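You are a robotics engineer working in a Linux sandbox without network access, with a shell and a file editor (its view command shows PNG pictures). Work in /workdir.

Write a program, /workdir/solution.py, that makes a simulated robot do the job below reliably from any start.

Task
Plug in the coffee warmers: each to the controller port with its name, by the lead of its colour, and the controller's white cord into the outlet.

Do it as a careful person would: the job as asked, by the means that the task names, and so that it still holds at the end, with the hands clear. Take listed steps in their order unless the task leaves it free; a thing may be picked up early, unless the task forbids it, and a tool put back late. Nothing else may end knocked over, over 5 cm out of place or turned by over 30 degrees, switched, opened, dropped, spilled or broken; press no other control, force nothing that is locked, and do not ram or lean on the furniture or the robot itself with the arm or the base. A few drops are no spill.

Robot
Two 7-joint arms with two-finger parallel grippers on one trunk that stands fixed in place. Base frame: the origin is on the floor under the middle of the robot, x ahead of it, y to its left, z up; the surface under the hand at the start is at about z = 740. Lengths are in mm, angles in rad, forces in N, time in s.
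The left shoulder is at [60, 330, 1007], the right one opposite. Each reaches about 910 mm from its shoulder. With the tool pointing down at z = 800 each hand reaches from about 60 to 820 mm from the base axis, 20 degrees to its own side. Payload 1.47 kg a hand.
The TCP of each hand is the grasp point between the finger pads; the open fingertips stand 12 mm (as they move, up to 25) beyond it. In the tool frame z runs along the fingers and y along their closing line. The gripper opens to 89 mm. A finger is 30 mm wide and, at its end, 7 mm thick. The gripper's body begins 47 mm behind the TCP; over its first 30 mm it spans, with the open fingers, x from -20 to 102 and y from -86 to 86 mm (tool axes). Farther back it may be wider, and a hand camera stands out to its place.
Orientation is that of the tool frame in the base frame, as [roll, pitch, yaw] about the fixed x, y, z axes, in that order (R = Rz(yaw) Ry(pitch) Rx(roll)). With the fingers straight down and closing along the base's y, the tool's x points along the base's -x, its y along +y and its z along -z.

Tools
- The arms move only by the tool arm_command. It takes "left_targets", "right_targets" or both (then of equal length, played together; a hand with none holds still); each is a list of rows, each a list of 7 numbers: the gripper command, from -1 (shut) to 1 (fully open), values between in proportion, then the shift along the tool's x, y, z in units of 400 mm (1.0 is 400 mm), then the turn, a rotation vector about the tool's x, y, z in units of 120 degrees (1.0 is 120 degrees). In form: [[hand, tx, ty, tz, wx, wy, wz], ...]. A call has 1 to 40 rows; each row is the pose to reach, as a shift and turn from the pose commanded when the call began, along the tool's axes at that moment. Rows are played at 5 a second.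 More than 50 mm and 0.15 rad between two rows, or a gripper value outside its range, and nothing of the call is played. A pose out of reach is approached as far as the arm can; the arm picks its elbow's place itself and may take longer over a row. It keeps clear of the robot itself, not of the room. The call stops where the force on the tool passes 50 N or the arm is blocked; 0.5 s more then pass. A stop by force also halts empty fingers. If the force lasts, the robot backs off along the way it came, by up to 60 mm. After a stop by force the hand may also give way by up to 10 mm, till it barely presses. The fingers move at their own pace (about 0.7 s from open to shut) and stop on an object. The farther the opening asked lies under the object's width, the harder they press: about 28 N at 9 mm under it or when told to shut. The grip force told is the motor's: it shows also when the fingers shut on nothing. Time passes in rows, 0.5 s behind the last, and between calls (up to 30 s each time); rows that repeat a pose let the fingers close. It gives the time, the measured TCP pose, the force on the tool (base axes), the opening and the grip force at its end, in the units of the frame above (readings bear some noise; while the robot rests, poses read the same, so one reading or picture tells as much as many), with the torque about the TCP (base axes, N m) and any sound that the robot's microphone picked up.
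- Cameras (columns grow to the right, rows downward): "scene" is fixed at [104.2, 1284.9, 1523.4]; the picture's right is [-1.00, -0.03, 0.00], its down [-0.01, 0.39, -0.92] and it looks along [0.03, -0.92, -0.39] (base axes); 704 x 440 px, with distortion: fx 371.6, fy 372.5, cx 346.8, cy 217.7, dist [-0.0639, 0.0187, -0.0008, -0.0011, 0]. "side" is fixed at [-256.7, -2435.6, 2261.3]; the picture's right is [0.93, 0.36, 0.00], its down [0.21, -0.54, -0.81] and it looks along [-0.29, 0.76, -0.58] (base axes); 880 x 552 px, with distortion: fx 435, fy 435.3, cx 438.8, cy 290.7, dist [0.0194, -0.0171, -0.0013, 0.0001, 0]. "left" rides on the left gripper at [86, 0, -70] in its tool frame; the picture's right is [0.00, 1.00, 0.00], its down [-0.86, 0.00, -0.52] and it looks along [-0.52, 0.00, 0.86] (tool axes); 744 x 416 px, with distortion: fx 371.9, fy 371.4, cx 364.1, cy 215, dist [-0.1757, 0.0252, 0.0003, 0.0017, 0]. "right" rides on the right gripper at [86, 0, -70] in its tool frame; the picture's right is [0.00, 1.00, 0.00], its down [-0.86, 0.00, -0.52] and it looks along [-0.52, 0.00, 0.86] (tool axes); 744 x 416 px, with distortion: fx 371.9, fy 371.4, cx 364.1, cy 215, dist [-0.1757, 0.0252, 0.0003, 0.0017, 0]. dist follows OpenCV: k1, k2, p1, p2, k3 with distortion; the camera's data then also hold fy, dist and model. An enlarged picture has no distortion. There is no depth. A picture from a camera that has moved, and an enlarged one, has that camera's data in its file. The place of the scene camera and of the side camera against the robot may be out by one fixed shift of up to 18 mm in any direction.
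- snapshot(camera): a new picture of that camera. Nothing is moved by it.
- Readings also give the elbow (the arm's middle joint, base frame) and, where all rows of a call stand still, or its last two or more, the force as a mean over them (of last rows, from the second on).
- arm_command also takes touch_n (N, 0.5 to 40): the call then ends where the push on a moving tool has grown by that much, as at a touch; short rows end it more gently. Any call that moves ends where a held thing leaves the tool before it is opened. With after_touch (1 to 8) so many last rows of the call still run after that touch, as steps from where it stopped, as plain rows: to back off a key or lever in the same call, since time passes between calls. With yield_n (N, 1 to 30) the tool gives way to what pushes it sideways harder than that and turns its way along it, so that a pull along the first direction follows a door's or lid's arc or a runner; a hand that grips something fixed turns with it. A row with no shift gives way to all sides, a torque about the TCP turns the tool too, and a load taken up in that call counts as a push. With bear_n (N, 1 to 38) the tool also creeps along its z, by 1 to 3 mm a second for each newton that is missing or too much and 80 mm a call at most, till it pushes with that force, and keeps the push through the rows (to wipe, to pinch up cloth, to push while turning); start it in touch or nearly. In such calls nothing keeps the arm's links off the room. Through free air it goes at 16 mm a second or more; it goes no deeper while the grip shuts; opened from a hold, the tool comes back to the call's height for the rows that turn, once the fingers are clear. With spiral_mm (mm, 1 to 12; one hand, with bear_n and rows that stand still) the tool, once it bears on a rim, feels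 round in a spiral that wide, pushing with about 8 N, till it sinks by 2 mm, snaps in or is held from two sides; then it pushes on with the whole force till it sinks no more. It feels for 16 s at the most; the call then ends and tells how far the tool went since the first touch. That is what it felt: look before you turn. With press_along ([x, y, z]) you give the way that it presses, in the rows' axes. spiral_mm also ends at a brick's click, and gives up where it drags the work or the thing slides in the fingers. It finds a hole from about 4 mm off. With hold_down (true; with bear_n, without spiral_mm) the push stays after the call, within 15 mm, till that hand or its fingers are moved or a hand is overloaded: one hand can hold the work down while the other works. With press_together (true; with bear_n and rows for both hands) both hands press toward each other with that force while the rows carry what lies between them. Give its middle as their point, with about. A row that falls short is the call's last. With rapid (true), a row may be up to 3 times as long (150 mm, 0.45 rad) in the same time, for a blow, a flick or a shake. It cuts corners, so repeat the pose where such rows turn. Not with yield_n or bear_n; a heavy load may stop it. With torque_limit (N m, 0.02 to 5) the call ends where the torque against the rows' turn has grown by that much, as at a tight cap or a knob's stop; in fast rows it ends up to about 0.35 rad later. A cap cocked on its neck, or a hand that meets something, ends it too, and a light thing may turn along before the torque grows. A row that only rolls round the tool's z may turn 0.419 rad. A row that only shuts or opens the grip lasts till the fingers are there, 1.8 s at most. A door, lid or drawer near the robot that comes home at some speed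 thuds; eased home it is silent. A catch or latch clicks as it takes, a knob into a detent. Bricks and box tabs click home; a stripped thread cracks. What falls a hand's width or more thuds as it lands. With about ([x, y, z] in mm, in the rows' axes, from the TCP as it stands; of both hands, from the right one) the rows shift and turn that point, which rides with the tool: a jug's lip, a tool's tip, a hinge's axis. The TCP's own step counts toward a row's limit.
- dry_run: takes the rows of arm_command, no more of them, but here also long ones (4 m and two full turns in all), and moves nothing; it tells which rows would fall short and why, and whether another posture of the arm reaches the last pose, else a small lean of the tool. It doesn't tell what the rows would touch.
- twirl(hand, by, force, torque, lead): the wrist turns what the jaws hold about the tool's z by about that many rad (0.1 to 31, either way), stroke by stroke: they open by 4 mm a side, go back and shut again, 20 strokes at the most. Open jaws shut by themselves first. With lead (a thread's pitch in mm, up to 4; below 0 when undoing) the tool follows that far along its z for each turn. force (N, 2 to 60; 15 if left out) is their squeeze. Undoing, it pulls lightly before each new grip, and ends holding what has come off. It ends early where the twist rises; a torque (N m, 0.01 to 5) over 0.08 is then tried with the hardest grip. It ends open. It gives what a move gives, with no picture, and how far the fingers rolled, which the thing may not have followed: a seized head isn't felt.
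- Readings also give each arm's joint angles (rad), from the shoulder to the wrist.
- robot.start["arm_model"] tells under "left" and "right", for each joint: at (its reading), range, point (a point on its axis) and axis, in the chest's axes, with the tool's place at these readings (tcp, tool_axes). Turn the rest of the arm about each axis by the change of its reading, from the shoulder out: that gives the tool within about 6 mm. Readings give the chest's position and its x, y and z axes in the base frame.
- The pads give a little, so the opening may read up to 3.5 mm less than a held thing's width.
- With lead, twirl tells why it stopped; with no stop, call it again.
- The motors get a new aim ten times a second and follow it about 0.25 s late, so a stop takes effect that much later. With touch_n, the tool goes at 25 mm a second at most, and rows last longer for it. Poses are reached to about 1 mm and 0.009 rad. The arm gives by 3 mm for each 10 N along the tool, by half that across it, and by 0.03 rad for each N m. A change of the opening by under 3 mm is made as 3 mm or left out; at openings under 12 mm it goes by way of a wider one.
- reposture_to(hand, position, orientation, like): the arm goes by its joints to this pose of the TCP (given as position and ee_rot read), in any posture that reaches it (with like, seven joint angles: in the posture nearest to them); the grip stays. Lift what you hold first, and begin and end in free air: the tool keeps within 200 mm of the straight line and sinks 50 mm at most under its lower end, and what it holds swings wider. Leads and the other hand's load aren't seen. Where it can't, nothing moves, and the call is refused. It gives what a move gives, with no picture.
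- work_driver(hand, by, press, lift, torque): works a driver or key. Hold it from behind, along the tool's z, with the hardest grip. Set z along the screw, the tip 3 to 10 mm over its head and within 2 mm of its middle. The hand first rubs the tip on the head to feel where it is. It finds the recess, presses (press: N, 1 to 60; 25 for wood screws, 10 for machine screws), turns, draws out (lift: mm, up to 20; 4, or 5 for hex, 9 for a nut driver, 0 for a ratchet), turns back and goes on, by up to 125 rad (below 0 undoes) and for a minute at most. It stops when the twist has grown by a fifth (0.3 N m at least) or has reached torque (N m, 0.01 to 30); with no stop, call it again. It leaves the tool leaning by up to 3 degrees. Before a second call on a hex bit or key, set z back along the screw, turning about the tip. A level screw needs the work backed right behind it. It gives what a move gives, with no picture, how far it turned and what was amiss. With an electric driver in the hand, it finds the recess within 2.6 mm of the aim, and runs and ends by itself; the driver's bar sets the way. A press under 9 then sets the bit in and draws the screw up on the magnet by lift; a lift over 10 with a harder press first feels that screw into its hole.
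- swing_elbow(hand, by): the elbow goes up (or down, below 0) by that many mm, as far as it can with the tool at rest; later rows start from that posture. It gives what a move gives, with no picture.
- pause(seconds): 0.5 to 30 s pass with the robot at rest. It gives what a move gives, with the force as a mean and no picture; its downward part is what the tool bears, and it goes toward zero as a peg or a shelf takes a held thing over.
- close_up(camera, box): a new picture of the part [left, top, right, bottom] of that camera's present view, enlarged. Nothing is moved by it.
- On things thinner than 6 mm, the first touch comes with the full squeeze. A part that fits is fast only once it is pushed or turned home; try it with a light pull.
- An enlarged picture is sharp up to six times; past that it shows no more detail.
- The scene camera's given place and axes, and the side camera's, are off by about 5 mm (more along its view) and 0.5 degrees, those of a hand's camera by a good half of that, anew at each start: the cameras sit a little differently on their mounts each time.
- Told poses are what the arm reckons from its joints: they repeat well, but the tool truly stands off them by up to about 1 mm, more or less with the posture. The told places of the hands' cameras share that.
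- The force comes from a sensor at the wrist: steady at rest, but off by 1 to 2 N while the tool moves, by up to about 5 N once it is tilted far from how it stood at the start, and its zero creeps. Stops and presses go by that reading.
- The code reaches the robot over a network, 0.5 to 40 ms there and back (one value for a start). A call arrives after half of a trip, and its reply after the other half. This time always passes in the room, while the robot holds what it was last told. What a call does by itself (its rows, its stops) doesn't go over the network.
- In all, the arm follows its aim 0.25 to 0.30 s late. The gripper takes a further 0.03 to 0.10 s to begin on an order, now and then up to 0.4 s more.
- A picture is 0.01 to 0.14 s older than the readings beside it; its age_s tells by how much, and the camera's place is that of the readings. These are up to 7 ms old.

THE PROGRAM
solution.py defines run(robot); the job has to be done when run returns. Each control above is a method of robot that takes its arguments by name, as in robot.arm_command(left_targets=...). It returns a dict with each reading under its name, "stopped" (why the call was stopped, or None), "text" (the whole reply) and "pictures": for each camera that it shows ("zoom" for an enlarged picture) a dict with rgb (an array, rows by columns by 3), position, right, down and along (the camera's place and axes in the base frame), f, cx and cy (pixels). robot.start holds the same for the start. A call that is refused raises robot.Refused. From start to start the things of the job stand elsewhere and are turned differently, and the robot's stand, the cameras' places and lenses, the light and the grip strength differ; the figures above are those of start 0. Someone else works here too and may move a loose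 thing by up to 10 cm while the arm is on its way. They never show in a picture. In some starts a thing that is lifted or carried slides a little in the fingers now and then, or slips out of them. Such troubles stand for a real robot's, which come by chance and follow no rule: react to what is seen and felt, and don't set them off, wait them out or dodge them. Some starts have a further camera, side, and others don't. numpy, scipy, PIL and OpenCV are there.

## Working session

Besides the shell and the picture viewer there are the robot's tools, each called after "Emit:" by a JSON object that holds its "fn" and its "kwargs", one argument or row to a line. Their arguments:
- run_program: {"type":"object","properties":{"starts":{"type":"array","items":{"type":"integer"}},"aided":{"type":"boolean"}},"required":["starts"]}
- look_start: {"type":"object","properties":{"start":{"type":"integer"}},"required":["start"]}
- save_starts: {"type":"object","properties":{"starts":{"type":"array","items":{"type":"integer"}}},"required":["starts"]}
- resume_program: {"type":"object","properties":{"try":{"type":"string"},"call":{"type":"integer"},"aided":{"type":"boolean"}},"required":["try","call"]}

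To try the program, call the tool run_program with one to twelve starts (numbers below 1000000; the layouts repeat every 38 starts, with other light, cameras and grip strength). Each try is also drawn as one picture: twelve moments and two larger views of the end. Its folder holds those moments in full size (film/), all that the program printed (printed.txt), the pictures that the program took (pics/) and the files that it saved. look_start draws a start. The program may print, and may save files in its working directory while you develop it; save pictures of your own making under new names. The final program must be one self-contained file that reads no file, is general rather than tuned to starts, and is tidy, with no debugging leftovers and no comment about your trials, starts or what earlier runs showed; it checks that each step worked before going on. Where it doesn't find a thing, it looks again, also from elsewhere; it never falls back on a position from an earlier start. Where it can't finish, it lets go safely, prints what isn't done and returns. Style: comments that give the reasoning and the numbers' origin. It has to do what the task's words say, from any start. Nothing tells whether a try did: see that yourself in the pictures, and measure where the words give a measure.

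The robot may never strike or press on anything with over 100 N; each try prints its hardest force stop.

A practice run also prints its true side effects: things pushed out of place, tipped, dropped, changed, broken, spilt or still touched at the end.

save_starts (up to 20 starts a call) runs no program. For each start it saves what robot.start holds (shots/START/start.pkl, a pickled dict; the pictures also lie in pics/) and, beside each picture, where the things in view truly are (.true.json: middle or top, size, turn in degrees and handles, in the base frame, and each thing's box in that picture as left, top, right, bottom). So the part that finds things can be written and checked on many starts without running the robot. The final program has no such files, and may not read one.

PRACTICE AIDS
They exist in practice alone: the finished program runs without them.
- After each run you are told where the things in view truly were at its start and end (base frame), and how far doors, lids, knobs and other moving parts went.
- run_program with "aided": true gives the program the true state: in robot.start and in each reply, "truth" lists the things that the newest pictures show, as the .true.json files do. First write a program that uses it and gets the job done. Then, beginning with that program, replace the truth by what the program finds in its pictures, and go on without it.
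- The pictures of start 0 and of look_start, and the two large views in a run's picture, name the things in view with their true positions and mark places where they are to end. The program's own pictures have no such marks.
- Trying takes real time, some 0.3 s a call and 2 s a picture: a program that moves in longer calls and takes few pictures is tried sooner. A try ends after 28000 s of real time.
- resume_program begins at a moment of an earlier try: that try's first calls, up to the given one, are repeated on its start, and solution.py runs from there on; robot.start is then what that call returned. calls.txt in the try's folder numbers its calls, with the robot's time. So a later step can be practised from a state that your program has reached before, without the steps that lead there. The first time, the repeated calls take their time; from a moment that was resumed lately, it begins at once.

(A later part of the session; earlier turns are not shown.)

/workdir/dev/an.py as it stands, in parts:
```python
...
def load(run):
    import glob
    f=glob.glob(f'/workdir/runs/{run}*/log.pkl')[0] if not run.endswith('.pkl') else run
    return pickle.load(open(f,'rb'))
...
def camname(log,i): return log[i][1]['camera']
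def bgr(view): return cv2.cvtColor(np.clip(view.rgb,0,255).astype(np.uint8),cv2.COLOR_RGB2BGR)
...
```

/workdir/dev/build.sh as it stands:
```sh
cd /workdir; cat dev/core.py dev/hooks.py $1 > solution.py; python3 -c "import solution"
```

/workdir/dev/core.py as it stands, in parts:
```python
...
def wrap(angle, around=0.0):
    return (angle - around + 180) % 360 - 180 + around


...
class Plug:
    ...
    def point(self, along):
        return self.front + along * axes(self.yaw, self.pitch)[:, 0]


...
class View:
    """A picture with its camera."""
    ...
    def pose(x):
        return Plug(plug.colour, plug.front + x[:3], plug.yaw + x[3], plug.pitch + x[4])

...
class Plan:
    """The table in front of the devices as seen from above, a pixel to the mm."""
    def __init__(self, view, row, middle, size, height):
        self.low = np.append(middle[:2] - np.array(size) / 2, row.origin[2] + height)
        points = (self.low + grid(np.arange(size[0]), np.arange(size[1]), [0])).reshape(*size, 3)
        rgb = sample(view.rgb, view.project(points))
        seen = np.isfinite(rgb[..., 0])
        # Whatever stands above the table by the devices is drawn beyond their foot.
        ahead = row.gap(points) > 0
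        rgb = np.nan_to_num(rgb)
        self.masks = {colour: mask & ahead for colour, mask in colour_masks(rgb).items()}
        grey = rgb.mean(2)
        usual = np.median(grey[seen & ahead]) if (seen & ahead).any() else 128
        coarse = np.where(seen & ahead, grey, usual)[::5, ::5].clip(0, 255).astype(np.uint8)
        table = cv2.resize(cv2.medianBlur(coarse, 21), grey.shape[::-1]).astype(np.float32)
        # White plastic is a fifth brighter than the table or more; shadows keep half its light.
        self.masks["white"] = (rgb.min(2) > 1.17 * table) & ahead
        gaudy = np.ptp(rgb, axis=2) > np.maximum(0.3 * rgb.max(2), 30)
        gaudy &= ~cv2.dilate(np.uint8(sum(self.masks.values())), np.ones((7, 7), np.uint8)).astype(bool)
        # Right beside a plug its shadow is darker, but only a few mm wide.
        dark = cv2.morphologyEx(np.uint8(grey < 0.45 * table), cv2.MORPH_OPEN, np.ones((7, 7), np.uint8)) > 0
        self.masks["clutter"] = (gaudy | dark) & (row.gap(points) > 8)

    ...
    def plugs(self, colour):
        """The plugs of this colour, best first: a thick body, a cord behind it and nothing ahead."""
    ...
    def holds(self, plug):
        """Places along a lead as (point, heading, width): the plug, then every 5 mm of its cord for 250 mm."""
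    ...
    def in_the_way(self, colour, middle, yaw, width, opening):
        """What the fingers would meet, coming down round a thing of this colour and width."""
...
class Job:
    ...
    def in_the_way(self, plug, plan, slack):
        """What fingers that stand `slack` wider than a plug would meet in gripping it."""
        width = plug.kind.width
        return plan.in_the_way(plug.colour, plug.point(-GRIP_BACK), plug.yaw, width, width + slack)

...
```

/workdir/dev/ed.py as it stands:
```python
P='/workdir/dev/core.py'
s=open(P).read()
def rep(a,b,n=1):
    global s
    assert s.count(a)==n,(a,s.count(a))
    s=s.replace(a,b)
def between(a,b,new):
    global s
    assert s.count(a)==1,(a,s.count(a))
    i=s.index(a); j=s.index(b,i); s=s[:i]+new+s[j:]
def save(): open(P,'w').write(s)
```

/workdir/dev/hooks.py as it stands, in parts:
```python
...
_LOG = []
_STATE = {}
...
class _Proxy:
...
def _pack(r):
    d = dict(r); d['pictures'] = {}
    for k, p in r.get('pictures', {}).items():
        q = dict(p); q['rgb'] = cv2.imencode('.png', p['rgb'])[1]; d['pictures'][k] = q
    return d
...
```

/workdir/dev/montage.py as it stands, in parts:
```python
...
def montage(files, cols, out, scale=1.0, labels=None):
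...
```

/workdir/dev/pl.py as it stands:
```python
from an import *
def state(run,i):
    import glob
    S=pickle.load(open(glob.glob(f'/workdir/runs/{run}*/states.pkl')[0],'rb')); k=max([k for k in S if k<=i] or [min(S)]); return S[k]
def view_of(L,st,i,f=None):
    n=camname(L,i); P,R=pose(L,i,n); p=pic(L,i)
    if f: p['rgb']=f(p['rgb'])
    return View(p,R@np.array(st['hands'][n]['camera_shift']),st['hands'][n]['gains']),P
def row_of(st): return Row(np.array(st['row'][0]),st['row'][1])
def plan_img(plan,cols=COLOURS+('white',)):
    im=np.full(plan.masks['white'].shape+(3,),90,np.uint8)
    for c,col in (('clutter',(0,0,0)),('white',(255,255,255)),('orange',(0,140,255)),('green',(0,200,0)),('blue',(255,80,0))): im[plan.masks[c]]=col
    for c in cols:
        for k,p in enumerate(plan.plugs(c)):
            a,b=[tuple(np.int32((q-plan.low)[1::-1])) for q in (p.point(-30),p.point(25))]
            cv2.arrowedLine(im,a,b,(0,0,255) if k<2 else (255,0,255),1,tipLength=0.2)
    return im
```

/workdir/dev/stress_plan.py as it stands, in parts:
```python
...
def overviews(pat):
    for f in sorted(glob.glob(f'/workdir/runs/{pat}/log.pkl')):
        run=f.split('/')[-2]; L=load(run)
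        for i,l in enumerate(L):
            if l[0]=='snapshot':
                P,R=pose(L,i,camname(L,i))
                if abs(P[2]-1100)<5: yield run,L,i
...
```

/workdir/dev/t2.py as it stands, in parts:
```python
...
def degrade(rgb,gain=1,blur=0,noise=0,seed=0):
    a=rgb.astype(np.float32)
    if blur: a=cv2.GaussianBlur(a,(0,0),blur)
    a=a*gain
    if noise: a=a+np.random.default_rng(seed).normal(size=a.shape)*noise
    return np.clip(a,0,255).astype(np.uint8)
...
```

Emit:
{"fn": "run_program", "kwargs": {
  "starts": [77,79,238,117,195,123],
  "aided": true
}}

```text
start 77: the program ran to its end; ended at 487 s after 365 calls; force stops 0; side effects: none; picture: runs/020_start77/film.png
truly, at the start (base frame, mm): green lead middle [401.0, 154.0, 743.0]; green plug middle [435.0, 465.0, 746.0], turned -9.0 degrees; green plug middle [367.0, -158.0, 746.0], turned 178.0 degrees; orange lead middle [496.0, 274.0, 743.0]; orange plug middle [501.0, 590.0, 746.0], turned -16.0 degrees; orange plug middle [493.0, -42.0, 746.0], turned -179.0 degrees; blue lead middle [538.0, 250.0, 743.0]; blue plug middle [541.0, 562.0, 746.0], turned -8.0 degrees; blue plug middle [535.0, -61.0, 746.0], turned -177.0 degrees; white mains cord middle [580.0, -148.0, 746.0]; white mains plug middle [574.0, -201.0, 754.0], turned -89.0 degrees; catch pan middle [598.0, -375.0, 751.0], turned -90.0 degrees; red knob middle [485.0, -435.0, 754.0], turned -90.0 degrees
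truly, at the end (base frame, mm): green lead middle [520.0, 289.0, 756.0]; green plug middle [634.0, 525.0, 780.0], turned -165.0 degrees; green plug middle [635.0, 58.0, 780.0], turned -121.0 degrees; orange lead middle [511.0, 141.0, 755.0]; orange plug middle [635.0, 365.0, 780.0], turned -76.0 degrees; orange plug middle [635.0, -77.0, 780.0], turned -134.0 degrees; blue lead middle [503.0, 154.0, 753.0]; blue plug middle [635.0, 205.0, 780.0], turned -14.0 degrees; blue plug middle [635.0, -10.0, 780.0], turned 145.0 degrees; white mains cord middle [599.0, -167.0, 769.0]; white mains plug middle [637.0, -225.0, 809.0], turned -90.0 degrees; red knob middle [485.0, -435.0, 754.0], turned -90.0 degrees; black chute middle [505.0, -515.0, 759.0], turned -90.0 degrees; catch pan middle [598.0, -375.0, 751.0], turned -90.0 degrees; wheel housing middle [605.0, -515.0, 760.0], turned -90.0 degrees; clear hopper middle [746.0, -375.0, 793.0], turned -90.0 degrees
all seven plugs are in
[cpu] 15 pics 67

start 79: the program ran to its end; ended at 495 s after 367 calls; force stops 0; side effects: none; picture: runs/020_start79/film.png
truly, at the start (base frame, mm): green lead middle [466.0, -4.0, 743.0]; green plug middle [498.0, 308.0, 746.0], turned -8.0 degrees; green plug middle [436.0, -317.0, 746.0], turned 179.0 degrees; orange lead middle [564.0, 103.0, 743.0]; orange plug middle [538.0, 418.0, 746.0], turned -11.0 degrees; orange plug middle [591.0, -212.0, 746.0], turned -173.0 degrees; blue lead middle [644.0, 142.0, 743.0]; blue plug middle [658.0, 453.0, 746.0], turned -10.0 degrees; blue plug middle [631.0, -169.0, 746.0], turned -179.0 degrees; white mains cord middle [624.0, -331.0, 746.0]; white mains plug middle [601.0, -414.0, 754.0], turned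 -93.0 degrees
truly, at the end (base frame, mm): green lead middle [570.0, 140.0, 755.0]; green plug middle [684.0, 375.0, 779.0], turned 4.0 degrees; green plug middle [685.0, -92.0, 780.0], turned -169.0 degrees; orange lead middle [561.0, -9.0, 755.0]; orange plug middle [685.0, 215.0, 780.0], turned -17.0 degrees; orange plug middle [685.0, -228.0, 780.0], turned 125.0 degrees; blue lead middle [555.0, 7.0, 752.0]; blue plug middle [685.0, 55.0, 780.0], turned 64.0 degrees; blue plug middle [685.0, -160.0, 780.0], turned 117.0 degrees; white mains cord middle [649.0, -313.0, 770.0]; white mains plug middle [688.0, -375.0, 809.0], turned -90.0 degrees; red knob middle [535.0, -585.0, 754.0], turned -90.0 degrees
    [hook 166] blue
all seven plugs are in
[cpu] 16 pics 69

start 238: the program ran to its end; ended at 538 s after 398 calls; force stops 0; side effects: none; picture: runs/020_start238/film.png
truly, at the start (base frame, mm): green lead middle [572.0, 173.0, 744.0]; green plug middle [580.0, 482.0, 746.0], turned -5.0 degrees; green plug middle [572.0, -135.0, 748.0], turned -178.0 degrees; orange lead middle [427.0, 64.0, 743.0]; orange plug middle [478.0, 376.0, 746.0], turned -25.0 degrees; orange plug middle [377.0, -248.0, 746.0], turned 173.0 degrees; blue lead middle [591.0, 37.0, 743.0]; blue plug middle [614.0, 343.0, 746.0], turned -29.0 degrees; blue plug middle [572.0, -271.0, 747.0], turned -91.0 degrees; white mains cord middle [633.0, -265.0, 746.0]; white mains plug middle [637.0, -335.0, 754.0], turned -96.0 degrees
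truly, at the end (base frame, mm): green lead middle [572.0, 181.0, 756.0]; green plug middle [685.0, 425.0, 780.0], turned -121.0 degrees; green plug middle [685.0, -42.0, 780.0], turned -156.0 degrees; orange lead middle [559.0, 51.0, 756.0]; orange plug middle [685.0, 265.0, 780.0], turned -53.0 degrees; orange plug middle [685.0, -178.0, 780.0], turned 113.0 degrees; blue lead middle [553.0, 30.0, 752.0]; blue plug middle [685.0, 105.0, 780.0], turned -63.0 degrees; blue plug middle [685.0, -110.0, 780.0], turned -159.0 degrees; white mains cord middle [649.0, -270.0, 769.0]; white mains plug middle [687.0, -325.0, 809.0], turned -90.0 degrees; red knob middle [535.0, -535.0, 754.0], turned -90.0 degrees; catch pan middle [648.0, -475.0, 751.0], turned -90.0 degrees
    [draw_out 48] green
    [draw_out 67] green
all seven plugs are in
[cpu] 18 pics 73

start 117: the program ran to its end; ended at 499 s after 372 calls; force stops 0; side effects: none; picture: runs/020_start117/film.png
truly, at the start (base frame, mm): green lead middle [466.0, -4.0, 743.0]; green plug middle [498.0, 308.0, 746.0], turned -8.0 degrees; green plug middle [436.0, -317.0, 746.0], turned 179.0 degrees; orange lead middle [564.0, 103.0, 743.0]; orange plug middle [538.0, 418.0, 746.0], turned -11.0 degrees; orange plug middle [591.0, -212.0, 746.0], turned -173.0 degrees; blue lead middle [644.0, 142.0, 743.0]; blue plug middle [658.0, 453.0, 746.0], turned -10.0 degrees; blue plug middle [631.0, -169.0, 746.0], turned -179.0 degrees; white mains cord middle [624.0, -331.0, 746.0]; white mains plug middle [601.0, -414.0, 754.0], turned -93.0 degrees
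truly, at the end (base frame, mm): green lead middle [570.0, 139.0, 755.0]; green plug middle [685.0, 375.0, 780.0], turned -148.0 degrees; green plug middle [685.0, -92.0, 780.0], turned -178.0 degrees; orange lead middle [561.0, -8.0, 755.0]; orange plug middle [685.0, 215.0, 780.0], turned -5.0 degrees; orange plug middle [685.0, -227.0, 780.0], turned 177.0 degrees; blue lead middle [554.0, 6.0, 752.0]; blue plug middle [685.0, 55.0, 779.0], turned 0.0 degrees; blue plug middle [685.0, -160.0, 780.0], turned 174.0 degrees; white mains cord middle [649.0, -313.0, 770.0]; white mains plug middle [688.0, -375.0, 809.0], turned -90.0 degrees; red knob middle [535.0, -585.0, 754.0], turned -90.0 degrees
    [hook 164] blue
all seven plugs are in
[cpu] 17 pics 69

start 195: the program ran to its end; ended at 544 s after 419 calls; force stops 0; side effects: none; picture: runs/020_start195/film.png
truly, at the start (base frame, mm): green lead middle [417.0, 64.0, 743.0]; green plug middle [403.0, 371.0, 746.0], turned -2.0 degrees; green plug middle [421.0, -244.0, 746.0], turned -164.0 degrees; orange lead middle [415.0, 144.0, 743.0]; orange plug middle [477.0, 454.0, 746.0], turned -7.0 degrees; orange plug middle [342.0, -162.0, 746.0], turned 170.0 degrees; blue lead middle [530.0, 134.0, 743.0]; blue plug middle [549.0, 445.0, 746.0], turned -11.0 degrees; blue plug middle [513.0, -178.0, 746.0], turned 180.0 degrees; white mains cord middle [569.0, -259.0, 746.0]; white mains plug middle [529.0, -329.0, 754.0], turned -96.0 degrees
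truly, at the end (base frame, mm): green lead middle [521.0, 187.0, 756.0]; green plug middle [635.0, 425.0, 780.0], turned -37.0 degrees; green plug middle [635.0, -42.0, 780.0], turned 134.0 degrees; orange lead middle [514.0, 55.0, 756.0]; orange plug middle [635.0, 265.0, 780.0], turned -4.0 degrees; orange plug middle [635.0, -177.0, 780.0], turned 128.0 degrees; blue lead middle [500.0, 46.0, 753.0]; blue plug middle [635.0, 105.0, 780.0], turned 43.0 degrees; blue plug middle [635.0, -110.0, 780.0], turned -143.0 degrees; white mains cord middle [600.0, -261.0, 770.0]; white mains plug middle [638.0, -325.0, 809.0], turned -90.0 degrees; red knob middle [485.0, -535.0, 754.0], turned -90.0 degrees; catch pan middle [598.0, -475.0, 751.0], turned -90.0 degrees; black chute middle [505.0, -615.0, 759.0], turned -90.0 degrees
    [draw_out 320] white
all seven plugs are in
[cpu] 19 pics 78

start 123: the program ran to its end; ended at 537 s after 413 calls; force stops 0; side effects: none; picture: runs/020_start123/film.png
truly, at the start (base frame, mm): green lead middle [397.0, -73.0, 743.0]; green plug middle [435.0, 238.0, 746.0], turned -9.0 degrees; green plug middle [359.0, -385.0, 746.0], turned 177.0 degrees; orange lead middle [466.0, 74.0, 743.0]; orange plug middle [434.0, 389.0, 746.0], turned 135.0 degrees; orange plug middle [475.0, -241.0, 746.0], turned 161.0 degrees; blue lead middle [528.0, 26.0, 743.0]; blue plug middle [539.0, 337.0, 746.0], turned -10.0 degrees; blue plug middle [519.0, -286.0, 746.0], turned 169.0 degrees; white mains cord middle [581.0, -346.0, 746.0]; white mains plug middle [578.0, -387.0, 754.0], turned -84.0 degrees; catch pan middle [598.0, -575.0, 751.0], turned -90.0 degrees; red knob middle [485.0, -635.0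, 754.0], turned -90.0 degrees
truly, at the end (base frame, mm): green lead middle [520.0, 90.0, 756.0]; green plug middle [634.0, 325.0, 781.0], turned 180.0 degrees; green plug middle [635.0, -142.0, 780.0], turned -121.0 degrees; orange lead middle [511.0, -60.0, 756.0]; orange plug middle [635.0, 165.0, 780.0], turned 124.0 degrees; orange plug middle [635.0, -277.0, 780.0], turned -122.0 degrees; blue lead middle [499.0, -52.0, 753.0]; blue plug middle [635.0, 5.0, 780.0], turned -94.0 degrees; blue plug middle [635.0, -210.0, 780.0], turned -134.0 degrees; white mains cord middle [599.0, -369.0, 770.0]; white mains plug middle [638.0, -425.0, 809.0], turned -90.0 degrees
setback: the orange plug did not go in and was laid down
    [draw_out 234] green
all seven plugs are in
[cpu] 18 pics 74
```

```bash
cd /workdir && ls runs | tail -7 && grep -n -B12 -A14 "draw_out 320" runs/020_start195/trace.txt | cut -c1-190; echo ------; grep -n -B22 -A16 "did not go in" runs/020_start123/trace.txt | cut -c1-190
```

```text
016_start77
020_start117
020_start123
020_start195
020_start238
020_start77
020_start79
74-    [lying 263] [401.2 399.4 745.4] yaw 102.2 pitch -1.5 met 0.97 err [-1.  -0.3 -0.2] tilt 90
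75-    [touch 268] 0.4 angles [102.2   0.   -0. ]
76-    [behind 274] [ 1.6 -0.1  1.4 -0. ] strength 0.41 err [-0.2  0.5 -0.4] tilt 90
77-    held at [-24.   -0.1  18.8] pitch -0.0
78-    push 3.8/0 4.2/5 5.3/7 5.9/10 6.8/13 9.4/11*(-0.4,-0.1) 10.7/13 10.7/18 10.7/23 10.4/3 10.4/2
79-    [behind 291] [ 2.6 -0.4 -0.4 -1. ] strength 0.44 err [-2.1  0.8  0.1] tilt 91
80-    standoff the warmer's REGULAR port 1.1
81-[call 301]
82-      rank white gap 126 y -335 yaw -10 [0.0, 1.0, 0.0, 0.0] 
83-    [lying 320] [ 543.8 -332.2  754.8] yaw -6.8 pitch 0.2 met 0.96 err [ 2.1 -1.4  0.8] tilt 90
84-the outlet: white plug at [ 544. -332.], heading -7
85-    [make_room 320]
86:    [draw_out 320] white
87-    [touch 329] -0.3 angles [-9.4  0.   0. ]
88-    [lay_down 332]
89-[call 336]
90-      rank white gap 162 y -389 yaw -38 [0.0, 1.0, 0.0, 0.0] 
91-    [lying 355] [ 502.3 -394.9  755.4] yaw -35.7 pitch 0.8 met 0.92 err [ 2.2 -0.   1.2] tilt 90
92-the outlet: white plug at [ 502. -395.], heading -36
93-    [lying 361] [ 499.7 -392.6  754.9] yaw -35.8 pitch -0.7 met 0.85 err [-1.3  0.3  1.1] tilt 90
94-    [lying 361] [ 499.7 -392.7  755. ] yaw -35.8 pitch -0.2 met 0.85 err [-1.3  0.3  1.1] tilt 90
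95-    [touch 365] -1.1 angles [-35.8   0.    0. ]
96-    [behind 371] [ 1.   0.1 -0.8  0.6] strength 0.39 err [-0.4 -0.4  0.4] tilt 90
97-    held at [-22.3   0.1  10.4] pitch 0.6
98-    push 8.4/-1 8.3/4 9.2/8 11.1/6 12.0/8 13.1/11 13.8/14 14.5/17 15.0/19 18.2/16*(0.1,0.1) 19.6/19 19.7/23 19.7/6 19.6/3 19.6/2 19.6/0
99-    [behind 392] [6.3 0.2 0.4 0.5] strength 0.26 err [-1.3  0.   0.4] tilt 90
100-    standoff the outlet -0.0
------
18-      rank orange gap 175 y -237 yaw -86 [0.0, 1.0, 2.0, 0.0] 
19-      rank blue gap 130 y -282 yaw -90 [0.0, 1.0, 0.0, 0.0] 
20-    [lying 83] [ 520.6 -302.8  746.3] yaw -92.0 pitch 1.3 met 0.94 err [ 1.   2.2 -0.1] tilt 90
21-the controller's HOT WATER port: blue plug at [ 521. -303.], heading -92
22-    [lying 87] [ 518.3 -301.4  746.3] yaw -91.8 pitch -1.8 met 0.99 err [-0.3 -0.2  0.8] tilt 90
23-    [lying 87] [ 518.3 -301.4  746.4] yaw -91.7 pitch -0.7 met 0.97 err [-0.3 -0.2  0.6] tilt 90
24-    [touch 95] -0.0 angles [-91.8   0.    0. ]
25-    [behind 101] [0.5 0.  0.7 1.6] strength 0.44 err [1.  0.3 0.5] tilt 91
26-    held at [-21.8   0.   18.3] pitch 1.6
27-    push 0.4/-0 1.3/3 2.4/5 2.9/8 4.1/10 4.6/12 5.0/16 6.0/19 9.5/13*(0.4,0.2) 9.6/20 9.7/25 9.5/4 9.4/2
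28-    [behind 121] [ 2.6  1.3  0.8 -0.8] strength 0.46 err [-0.5  0.9  1.1] tilt 89
29-    standoff the controller's HOT WATER port -0.2
30-[call 121]
31-      rank orange gap 175 y -236 yaw -86 [0.0, 1.0, 0.0, 0.0] 
32-    [lying 126] [ 477.9 -258.2  746. ] yaw -85.8 pitch -1.4 met 0.93 err [1.7 1.6 0.4] tilt 90
33-the controller's DECAF port: orange plug at [ 478. -258.], heading -86
34-    [lying 130] [ 475.6 -256.8  746.3] yaw -86.3 pitch -1.8 met 0.99 err [ 0.1 -0.4  0.8] tilt 90
35-    [lying 130] [ 475.6 -256.7  746.4] yaw -86.3 pitch -2.2 met 0.99 err [-0.  -0.4  1. ] tilt 90
36-    [touch 136] -0.0 angles [-86.3   0.    0. ]
37-    [behind 142] [ 0.   0.3 -0.  16.7] strength 0.50 err [ 0.6  0.  -0.9] tilt 106
38-    held at [-22.8   0.3  19. ] pitch 16.7
39-    [lay_down 142]
40:setback: the orange plug did not go in and was laid down
41-[call 146]
42-      rank orange gap 133 y -278 yaw -26 [0.0, 1.0, 0.0, 0.0] 
43-    [lying 151] [ 537.6 -287.9  746.2] yaw -27.4 pitch -0.1 met 0.95 err [ 2.3 -0.7  0.2] tilt 90
44-the controller's DECAF port: orange plug at [ 538. -288.], heading -27
45-    [lying 155] [ 535.4 -286.7  746. ] yaw -27.6 pitch -2.2 met 0.97 err [-0.3 -0.6  0.6] tilt 90
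46-    [lying 155] [ 535.4 -286.7  746. ] yaw -27.6 pitch -2.2 met 0.98 err [-0.3 -0.6  0.6] tilt 90
47-    [touch 162] -0.2 angles [-27.6   0.    0. ]
48-    [behind 168] [ 0.9 -0.1  0.7  1.8] strength 0.51 err [ 0.6 -0.5  0.3] tilt 90
49-    held at [-22.2  -0.1  18.4] pitch 1.8
50-    push 2.3/-0 2.7/5 3.1/6 4.6/10 5.0/12 5.2/14 6.0/17 7.9/17 9.9/17*(0.3,0.4) 10.1/20 10.2/26 9.9/8 9.9/2
51-    [behind 188] [ 2.6  0.3  1.1 -1.1] strength 0.53 err [-0.6  0.1  1.3] tilt 89
52-    standoff the controller's DECAF port -0.6
53-[call 188]
54-      rank orange gap 201 y 277 yaw 89 [0.0, 1.0, 0.0, 0.0] 
55-      rank green gap 217 y 232 yaw 72 [0.0, 1.0, 3.0, 1.0] {'orange'}
56-      rank blue gap 111 y 331 yaw 86 [0.0, 1.0, 0.0, 0.0] 
```

```bash
cd /workdir && cat > dev/t1.py <<'E'
from pl import *
run='020_start195'; L=load(run); ims=[]
ids=[i for i in range(301,321) if L[i][0]=='snapshot']; print(ids)
for i in ids[:2]+ids[-1:]:
    st=state(run,i); v,P=view_of(L,st,i); plan=Plan(v,row_of(st),np.array([510.,P[1]]),(520,900),14)
    ims+=[cv2.resize(bgr(v),(900,520)),plan_img(plan)]; print(i,st['hands'][camname(L,i)]['gains'],[(np.round(p.front),len(plan.holds(p))) for p in plan.plugs('white')])
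montage(ims,2,'/workdir/view/a.png',0.9,['']*6)
E
dev/py dev/t1.py
```

```text
[305, 308, 311, 314, 319]
305 [0.9412698745727539, 0.9983165264129639, 1.068468451499939] [(array([ 545., -333.,  754.]), 9), (array([ 587., -594.,  754.]), 1), (array([ 587., -652.,  754.]), 1), (array([ 545., -667.,  754.]), 18)]
308 [0.9412698745727539, 0.9983165264129639, 1.068468451499939] [(array([ 551., -333.,  754.]), 8), (array([ 541., -600.,  754.]), 2), (array([ 625., -653.,  754.]), 5), (array([ 609., -758.,  754.]), 48), (array([ 587., -603.,  754.]), 10), (array([ 552., -674.,  754.]), 4)]
319 [0.974937379360199, 0.9898219108581543, 1.037333369255066] [(array([ 547., -339.,  754.]), 48)]
```

View /workdir/view/a.png

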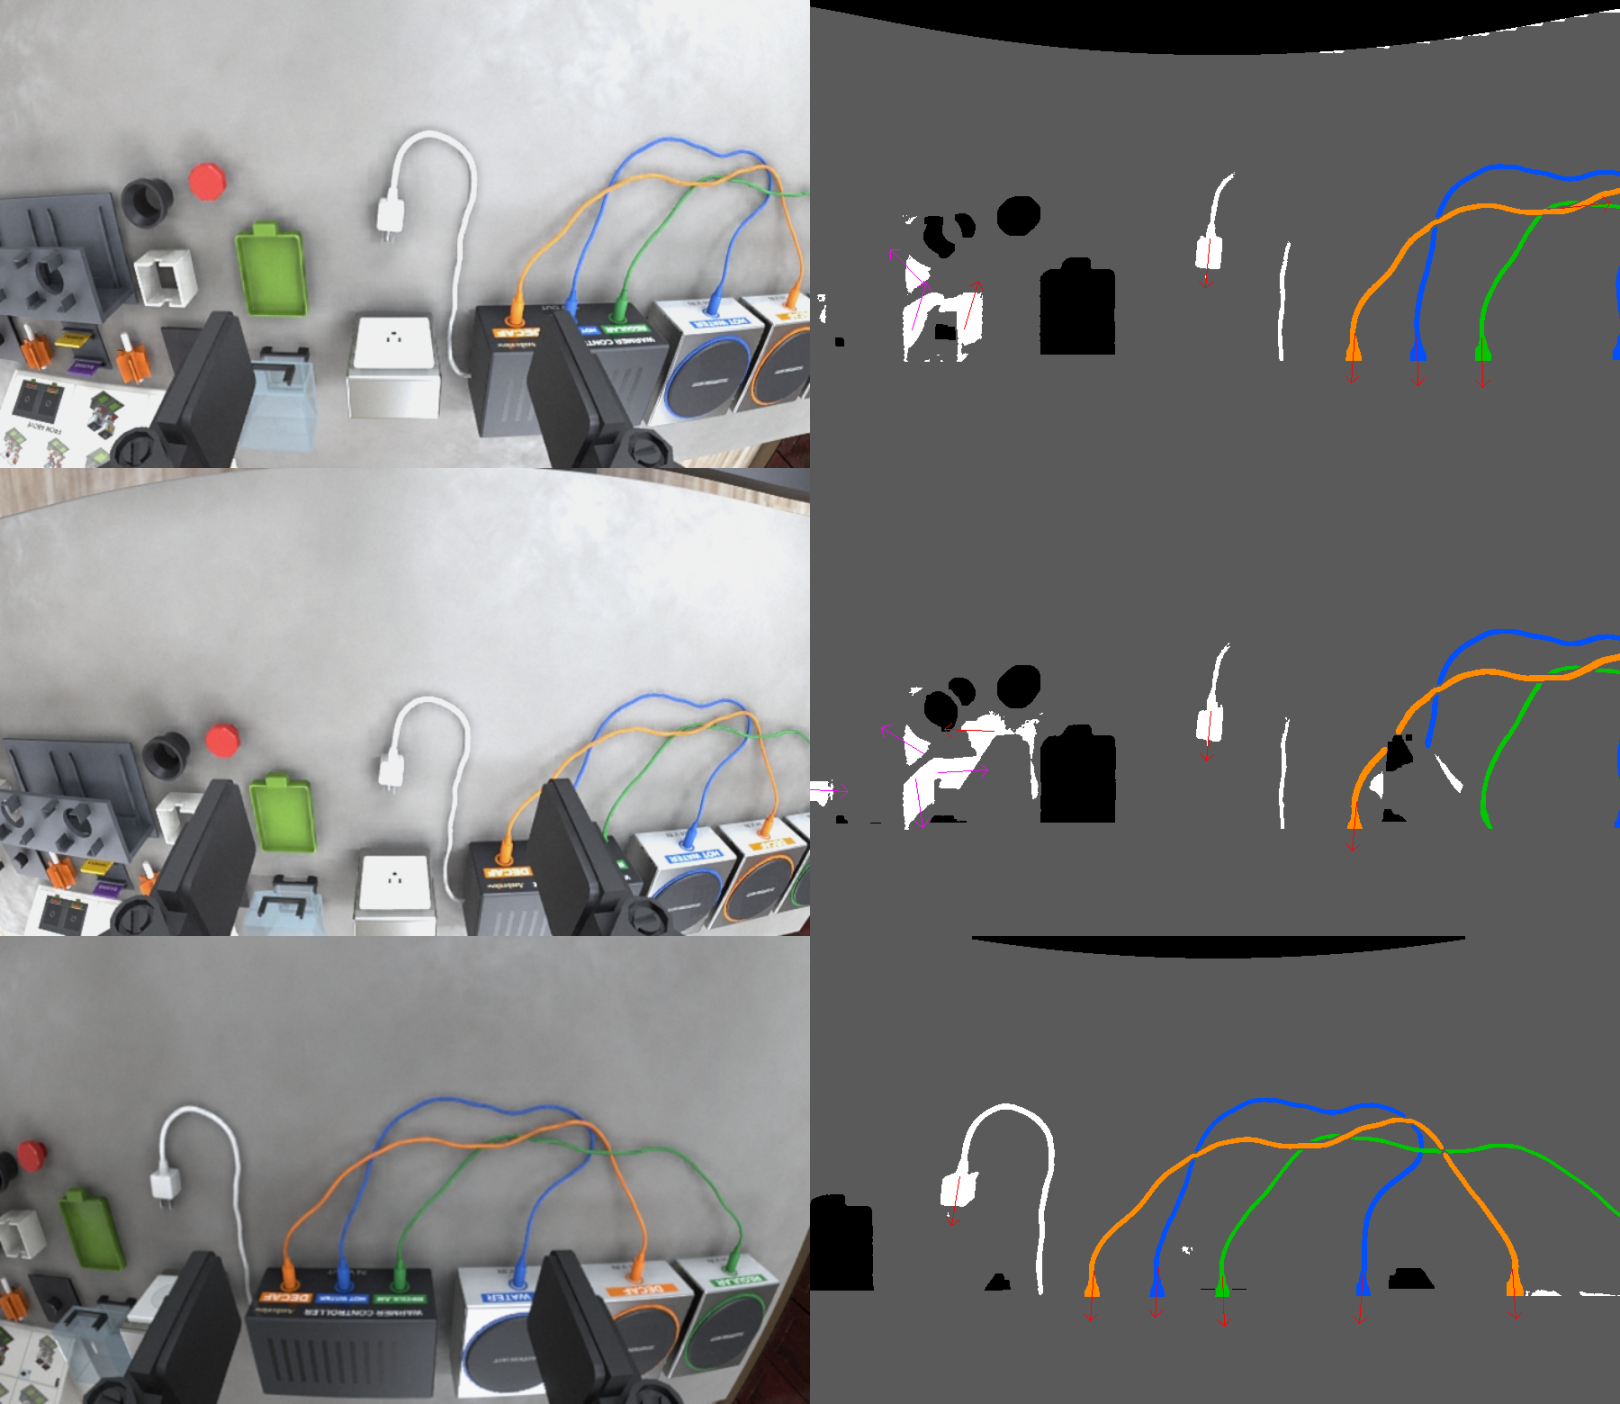

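```bash
cd /workdir && cat > dev/e1.py <<'E'
from ed import *
rep('''        # White plastic is a fifth brighter than the table or more; shadows keep half its light.
        self.masks["white"] = (rgb.min(2) > 1.17 * table) & ahead
''','''        # White plastic is a fifth brighter than the table or more, as far as the camera has room for that.
        lead = np.clip(0.55 * (view.rgb.max() - table), 10, 0.17 * table)
        self.masks["white"] = (rgb.min(2) > table + lead) & ahead
''')
rep('''        # Right beside a plug its shadow is darker, but only a few mm wide.
''','''        # Shadows keep half the light.  Right beside a plug they are darker, but only a few mm wide.
''')
save()
E
dev/py dev/e1.py
cat > dev/stress_white.py <<'E'
from stress_plan import *
data=[]
for run,L,i in overviews(sys.argv[1]):
    st=state(run,i)
    if camname(L,i)=='right' and len(st['sockets'])==7 and st['sockets'][6][4] is None and run not in [d[0] for d in data]: data.append((run,i,L[i],st,pose(L,i,'right')))
for run,i,l,st,(P,R) in data:
    out=[]
    for target in (None,95,190,210,230,250,275):
        p=pic([l],0); t=np.median(p['rgb'][:120,250:500])
        if target: p['rgb']=degrade(p['rgb'],gain=target/t)
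        v=View(p,R@np.array(st['hands']['right']['camera_shift']),st['hands']['right']['gains']); row=row_of(st)
        plan=Plan(v,row,np.array([510.,P[1]]),(520,900),14)
        c=min((np.array(s[2]) for s in st['sockets'] if s[1]=='controller'),key=lambda p:p[1])
        q=next((p for p in plan.plugs('white') if len(plan.holds(p))>12 and np.linalg.norm(p.front-c)<380),None)
        if target is None: ref=q
        out.append('miss' if q is None else f"{np.linalg.norm(q.front-ref.front):.0f}/{wrap(q.yaw-ref.yaw):.0f}{'W' if plan.in_the_way('white',q.point(-22),q.yaw,28,31) else ''}" if ref else 'noref')
    print(run,round(t),out)
E
dev/py dev/stress_white.py '0[12][04]*'
```

```text
Traceback (most recent call last):
  File "/workdir/dev/stress_white.py", line 4, in <module>
    st=state(run,i)
  File "/workdir/dev/pl.py", line 4, in state
    S=pickle.load(open(glob.glob(f'/workdir/runs/{run}*/states.pkl')[0],'rb')); k=max([k for k in S if k<=i] or [min(S)]); return S[k]
                                                                                                                 ~~~^^^
ValueError: min() iterable argument is empty
```

```bash
cd /workdir && dev/py dev/stress_white.py '014*'; dev/py dev/stress_white.py '020*'
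```

```text
014_start10 158 ['0/0', '0/-0', '0/0', '0/-0', '0/-0', 'miss', 'miss']
014_start11 140 ['0/0', '0/-0', '0/0', '0/0', '1/0', 'miss', 'miss']
014_start2 139 ['0/0', '0/0', '0/0', '0/0', 'miss', '434/-84', 'miss']
014_start4 142 ['0/0', '0/0', '0/0', '0/0', '2/-0', '319/15W', 'miss']
014_start5 140 ['0/0', '0/-0', '0/0', '0/0', 'miss', '421/-85W', 'miss']
014_start6 137 ['0/0', '0/0', '0/0', '0/0', '0/0', '251/-93W', 'miss']
014_start7 168 ['0/0', '0/-0', '0/-0', '0/-0', '1/-0', 'miss', 'miss']
014_start8 171 ['0/0', '0/0', '0/0', '0/0', '0/0', 'miss', 'miss']
020_start117 134 ['0/0', '0/0', '0/0', '0/-0', '0/-0', 'miss', 'miss']
020_start123 156 ['0/0', '0/-0', '0/-0', '0/0', '1/0', 'miss', 'miss']
020_start195 208 ['0/0', 'miss', '0/0', '0/0', 'miss', '361/-78', 'miss']
020_start238 149 ['0/0', '0/0', '0/-0', '0/0', '0/0', 'miss', 'miss']
020_start77 141 ['0/0', '0/0', '0/0', '0/0', '0/0', '356/-87', 'miss']
020_start79 140 ['0/0', '0/0', '0/-0', '0/-0', '1/0', 'miss', 'miss']
```

```bash
cd /workdir && cat > dev/inject3.py <<'E'
# dev-only fault injection: the right camera overexposed
_G = {}
_ga = _Proxy.__getattr__
def _ga2(s, name):
    if name not in ('snapshot', 'close_up'): return _ga(s, name)
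    f = getattr(s._r, name)
    def call(**kw):
        r = f(**kw)
        if kw['camera'] == 'right':
            if not _G:
                target = (250, 272)[int(s.start['left_position'][0]) % 2]
                _G['g'] = target / np.median(s.start['pictures']['right']['rgb'][:120, 250:500]); print('[hook gain]', target, _G)
            for p in r['pictures'].values(): p['rgb'] = np.clip(p['rgb'] * _G['g'], 0, 255).astype(np.uint8)
        _LOG.append((name, kw, _pack(r)))
        if r.get('truth'): _STATE['truth'] = r['truth']
        return r
    return call
_Proxy.__getattr__ = _ga2
E
sh dev/build.sh dev/inject3.py
```

```text
(no output)
```

Emit:
{"fn": "run_program", "kwargs": {
  "starts": [40,42,44,49],
  "aided": true
}}

```text
start 40: the program ran to its end; ended at 597 s after 443 calls; force stops 0; side effects: none; picture: runs/021_start40/film.png
truly, at the start (base frame, mm): green lead middle [609.0, 222.0, 743.0]; green plug middle [605.0, 535.0, 746.0], turned -2.0 degrees; green plug middle [614.0, -92.0, 746.0], turned -175.0 degrees; orange lead middle [471.0, 231.0, 743.0]; orange plug middle [450.0, 546.0, 746.0], turned -11.0 degrees; orange plug middle [494.0, -84.0, 746.0], turned -174.0 degrees; blue lead middle [567.0, 179.0, 743.0]; blue plug middle [573.0, 491.0, 746.0], turned -9.0 degrees; blue plug middle [562.0, -133.0, 746.0], turned -178.0 degrees; white mains cord middle [572.0, -214.0, 746.0]; white mains plug middle [544.0, -277.0, 754.0], turned -86.0 degrees; catch pan middle [597.0, -425.0, 751.0], turned -90.0 degrees
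truly, at the end (base frame, mm): green lead middle [523.0, 240.0, 755.0]; green plug middle [635.0, 475.0, 780.0], turned 79.0 degrees; green plug middle [635.0, 8.0, 780.0], turned 97.0 degrees; orange lead middle [509.0, 94.0, 755.0]; orange plug middle [635.0, 315.0, 780.0], turned 10.0 degrees; orange plug middle [635.0, -128.0, 780.0], turned -132.0 degrees; blue lead middle [520.0, 110.0, 754.0]; blue plug middle [635.0, 155.0, 780.0], turned 15.0 degrees; blue plug middle [635.0, -60.0, 780.0], turned -176.0 degrees; white mains cord middle [600.0, -212.0, 770.0]; white mains plug middle [637.0, -275.0, 809.0], turned -90.0 degrees; red knob middle [485.0, -485.0, 754.0], turned -90.0 degrees; catch pan middle [597.0, -425.0, 751.0], turned -90.0 degrees; black chute middle [505.0, -565.0, 759.0], turned -90.0 degrees; wheel housing middle [605.0, -565.0, 760.0], turned -90.0 degrees
[hook gain] 272 {'g': np.float64(1.7215189873417722)}
    [hook 48] green
    [hook 195] green
    [draw_out 216] blue
all seven plugs are in
[cpu] 18 pics 84

start 42: the program ran to its end; ended at 596 s after 446 calls; force stops 0; side effects: none; picture: runs/021_start42/film.png
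truly, at the start (base frame, mm): green lead middle [503.0, 92.0, 743.0]; green plug middle [559.0, 401.0, 746.0], turned -12.0 degrees; green plug middle [449.0, -217.0, 746.0], turned 174.0 degrees; orange lead middle [636.0, 274.0, 743.0]; orange plug middle [613.0, 586.0, 746.0], turned -1.0 degrees; orange plug middle [661.0, -37.0, 746.0], turned -13.0 degrees; blue lead middle [617.0, 125.0, 744.0]; blue plug middle [607.0, 435.0, 747.0], turned -2.0 degrees; blue plug middle [631.0, -186.0, 746.0], turned 180.0 degrees; white mains cord middle [621.0, -271.0, 746.0]; white mains plug middle [588.0, -344.0, 754.0], turned -91.0 degrees
truly, at the end (base frame, mm): green lead middle [567.0, 187.0, 755.0]; green plug middle [685.0, 425.0, 780.0], turned -17.0 degrees; green plug middle [685.0, -42.0, 780.0], turned 169.0 degrees; orange lead middle [564.0, 46.0, 755.0]; orange plug middle [685.0, 265.0, 780.0], turned -62.0 degrees; orange plug middle [685.0, -177.0, 780.0], turned 101.0 degrees; blue lead middle [538.0, 30.0, 752.0]; blue plug middle [685.0, 105.0, 780.0], turned -39.0 degrees; blue plug middle [685.0, -110.0, 780.0], turned 175.0 degrees; white mains cord middle [650.0, -262.0, 769.0]; white mains plug middle [687.0, -325.0, 809.0], turned -90.0 degrees; red knob middle [535.0, -535.0, 754.0], turned -90.0 degrees; catch pan middle [648.0, -475.0, 751.0], turned -90.0 degrees
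[hook gain] 250 {'g': np.float64(2.0)}
    [hook 87] orange
    [draw_out 186] blue
    [draw_out 208] green
    [draw_out 228] blue
    [draw_out 228] orange
all seven plugs are in
[cpu] 18 pics 82

start 44: the program ran to its end; ended at 474 s after 359 calls; force stops 0; side effects: none; picture: runs/021_start44/film.png
truly, at the start (base frame, mm): green lead middle [462.0, 86.0, 743.0]; green plug middle [521.0, 394.0, 746.0], turned -13.0 degrees; green plug middle [403.0, -223.0, 746.0], turned 174.0 degrees; orange lead middle [552.0, 253.0, 744.0]; orange plug middle [517.0, 570.0, 746.0], turned 53.0 degrees; orange plug middle [597.0, -56.0, 746.0], turned 85.0 degrees; blue lead middle [573.0, 153.0, 743.0]; blue plug middle [563.0, 466.0, 746.0], turned 122.0 degrees; blue plug middle [594.0, -156.0, 746.0], turned 168.0 degrees; white mains cord middle [580.0, -246.0, 746.0]; white mains plug middle [574.0, -292.0, 754.0], turned -85.0 degrees
truly, at the end (base frame, mm): green lead middle [520.0, 185.0, 755.0]; green plug middle [635.0, 425.0, 780.0], turned -98.0 degrees; green plug middle [635.0, -42.0, 780.0], turned 148.0 degrees; orange lead middle [509.0, 38.0, 755.0]; orange plug middle [635.0, 265.0, 780.0], turned -115.0 degrees; orange plug middle [635.0, -178.0, 779.0], turned 95.0 degrees; blue lead middle [515.0, 60.0, 756.0]; blue plug middle [635.0, 105.0, 780.0], turned -69.0 degrees; blue plug middle [635.0, -110.0, 780.0], turned 96.0 degrees; white mains cord middle [599.0, -267.0, 770.0]; white mains plug middle [637.0, -325.0, 809.0], turned -90.0 degrees; red knob middle [485.0, -535.0, 754.0], turned -90.0 degrees; catch pan middle [597.0, -475.0, 751.0], turned -90.0 degrees; black chute middle [505.0,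 -615.0, 759.0], turned -90.0 degrees
[hook gain] 250 {'g': np.float64(1.4970059880239521)}
all seven plugs are in
[cpu] 16 pics 68

start 49: the program ran to its end; ended at 503 s after 376 calls; force stops 0; side effects: none; picture: runs/021_start49/film.png
truly, at the start (base frame, mm): green lead middle [586.0, 260.0, 744.0]; green plug middle [529.0, 559.0, 746.0], turned -161.0 degrees; green plug middle [601.0, -45.0, 746.0], turned -13.0 degrees; orange lead middle [449.0, 218.0, 743.0]; orange plug middle [419.0, 532.0, 746.0], turned -10.0 degrees; orange plug middle [480.0, -97.0, 746.0], turned -172.0 degrees; blue lead middle [580.0, 196.0, 743.0]; blue plug middle [590.0, 504.0, 746.0], turned -16.0 degrees; blue plug middle [582.0, -112.0, 746.0], turned -165.0 degrees; white mains cord middle [572.0, -210.0, 746.0]; white mains plug middle [542.0, -272.0, 754.0], turned -88.0 degrees
truly, at the end (base frame, mm): green lead middle [527.0, 244.0, 754.0]; green plug middle [634.0, 475.0, 780.0], turned -33.0 degrees; green plug middle [635.0, 9.0, 780.0], turned 94.0 degrees; orange lead middle [510.0, 92.0, 755.0]; orange plug middle [635.0, 315.0, 780.0], turned -90.0 degrees; orange plug middle [635.0, -128.0, 780.0], turned -148.0 degrees; blue lead middle [517.0, 107.0, 755.0]; blue plug middle [635.0, 155.0, 780.0], turned 80.0 degrees; blue plug middle [635.0, -60.0, 780.0], turned -133.0 degrees; white mains cord middle [600.0, -212.0, 770.0]; white mains plug middle [637.0, -275.0, 809.0], turned -90.0 degrees; red knob middle [485.0, -485.0, 754.0], turned -90.0 degrees; catch pan middle [598.0, -425.0, 751.0], turned -90.0 degrees; black chute middle [505.0, -565.0, 759.0], turned -90.0 degrees; wheel housing middle [605.0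, -565.0, 760.0], turned -90.0 degrees
[hook gain] 250 {'g': np.float64(1.5923566878980893)}
all seven plugs are in
[cpu] 17 pics 71
```

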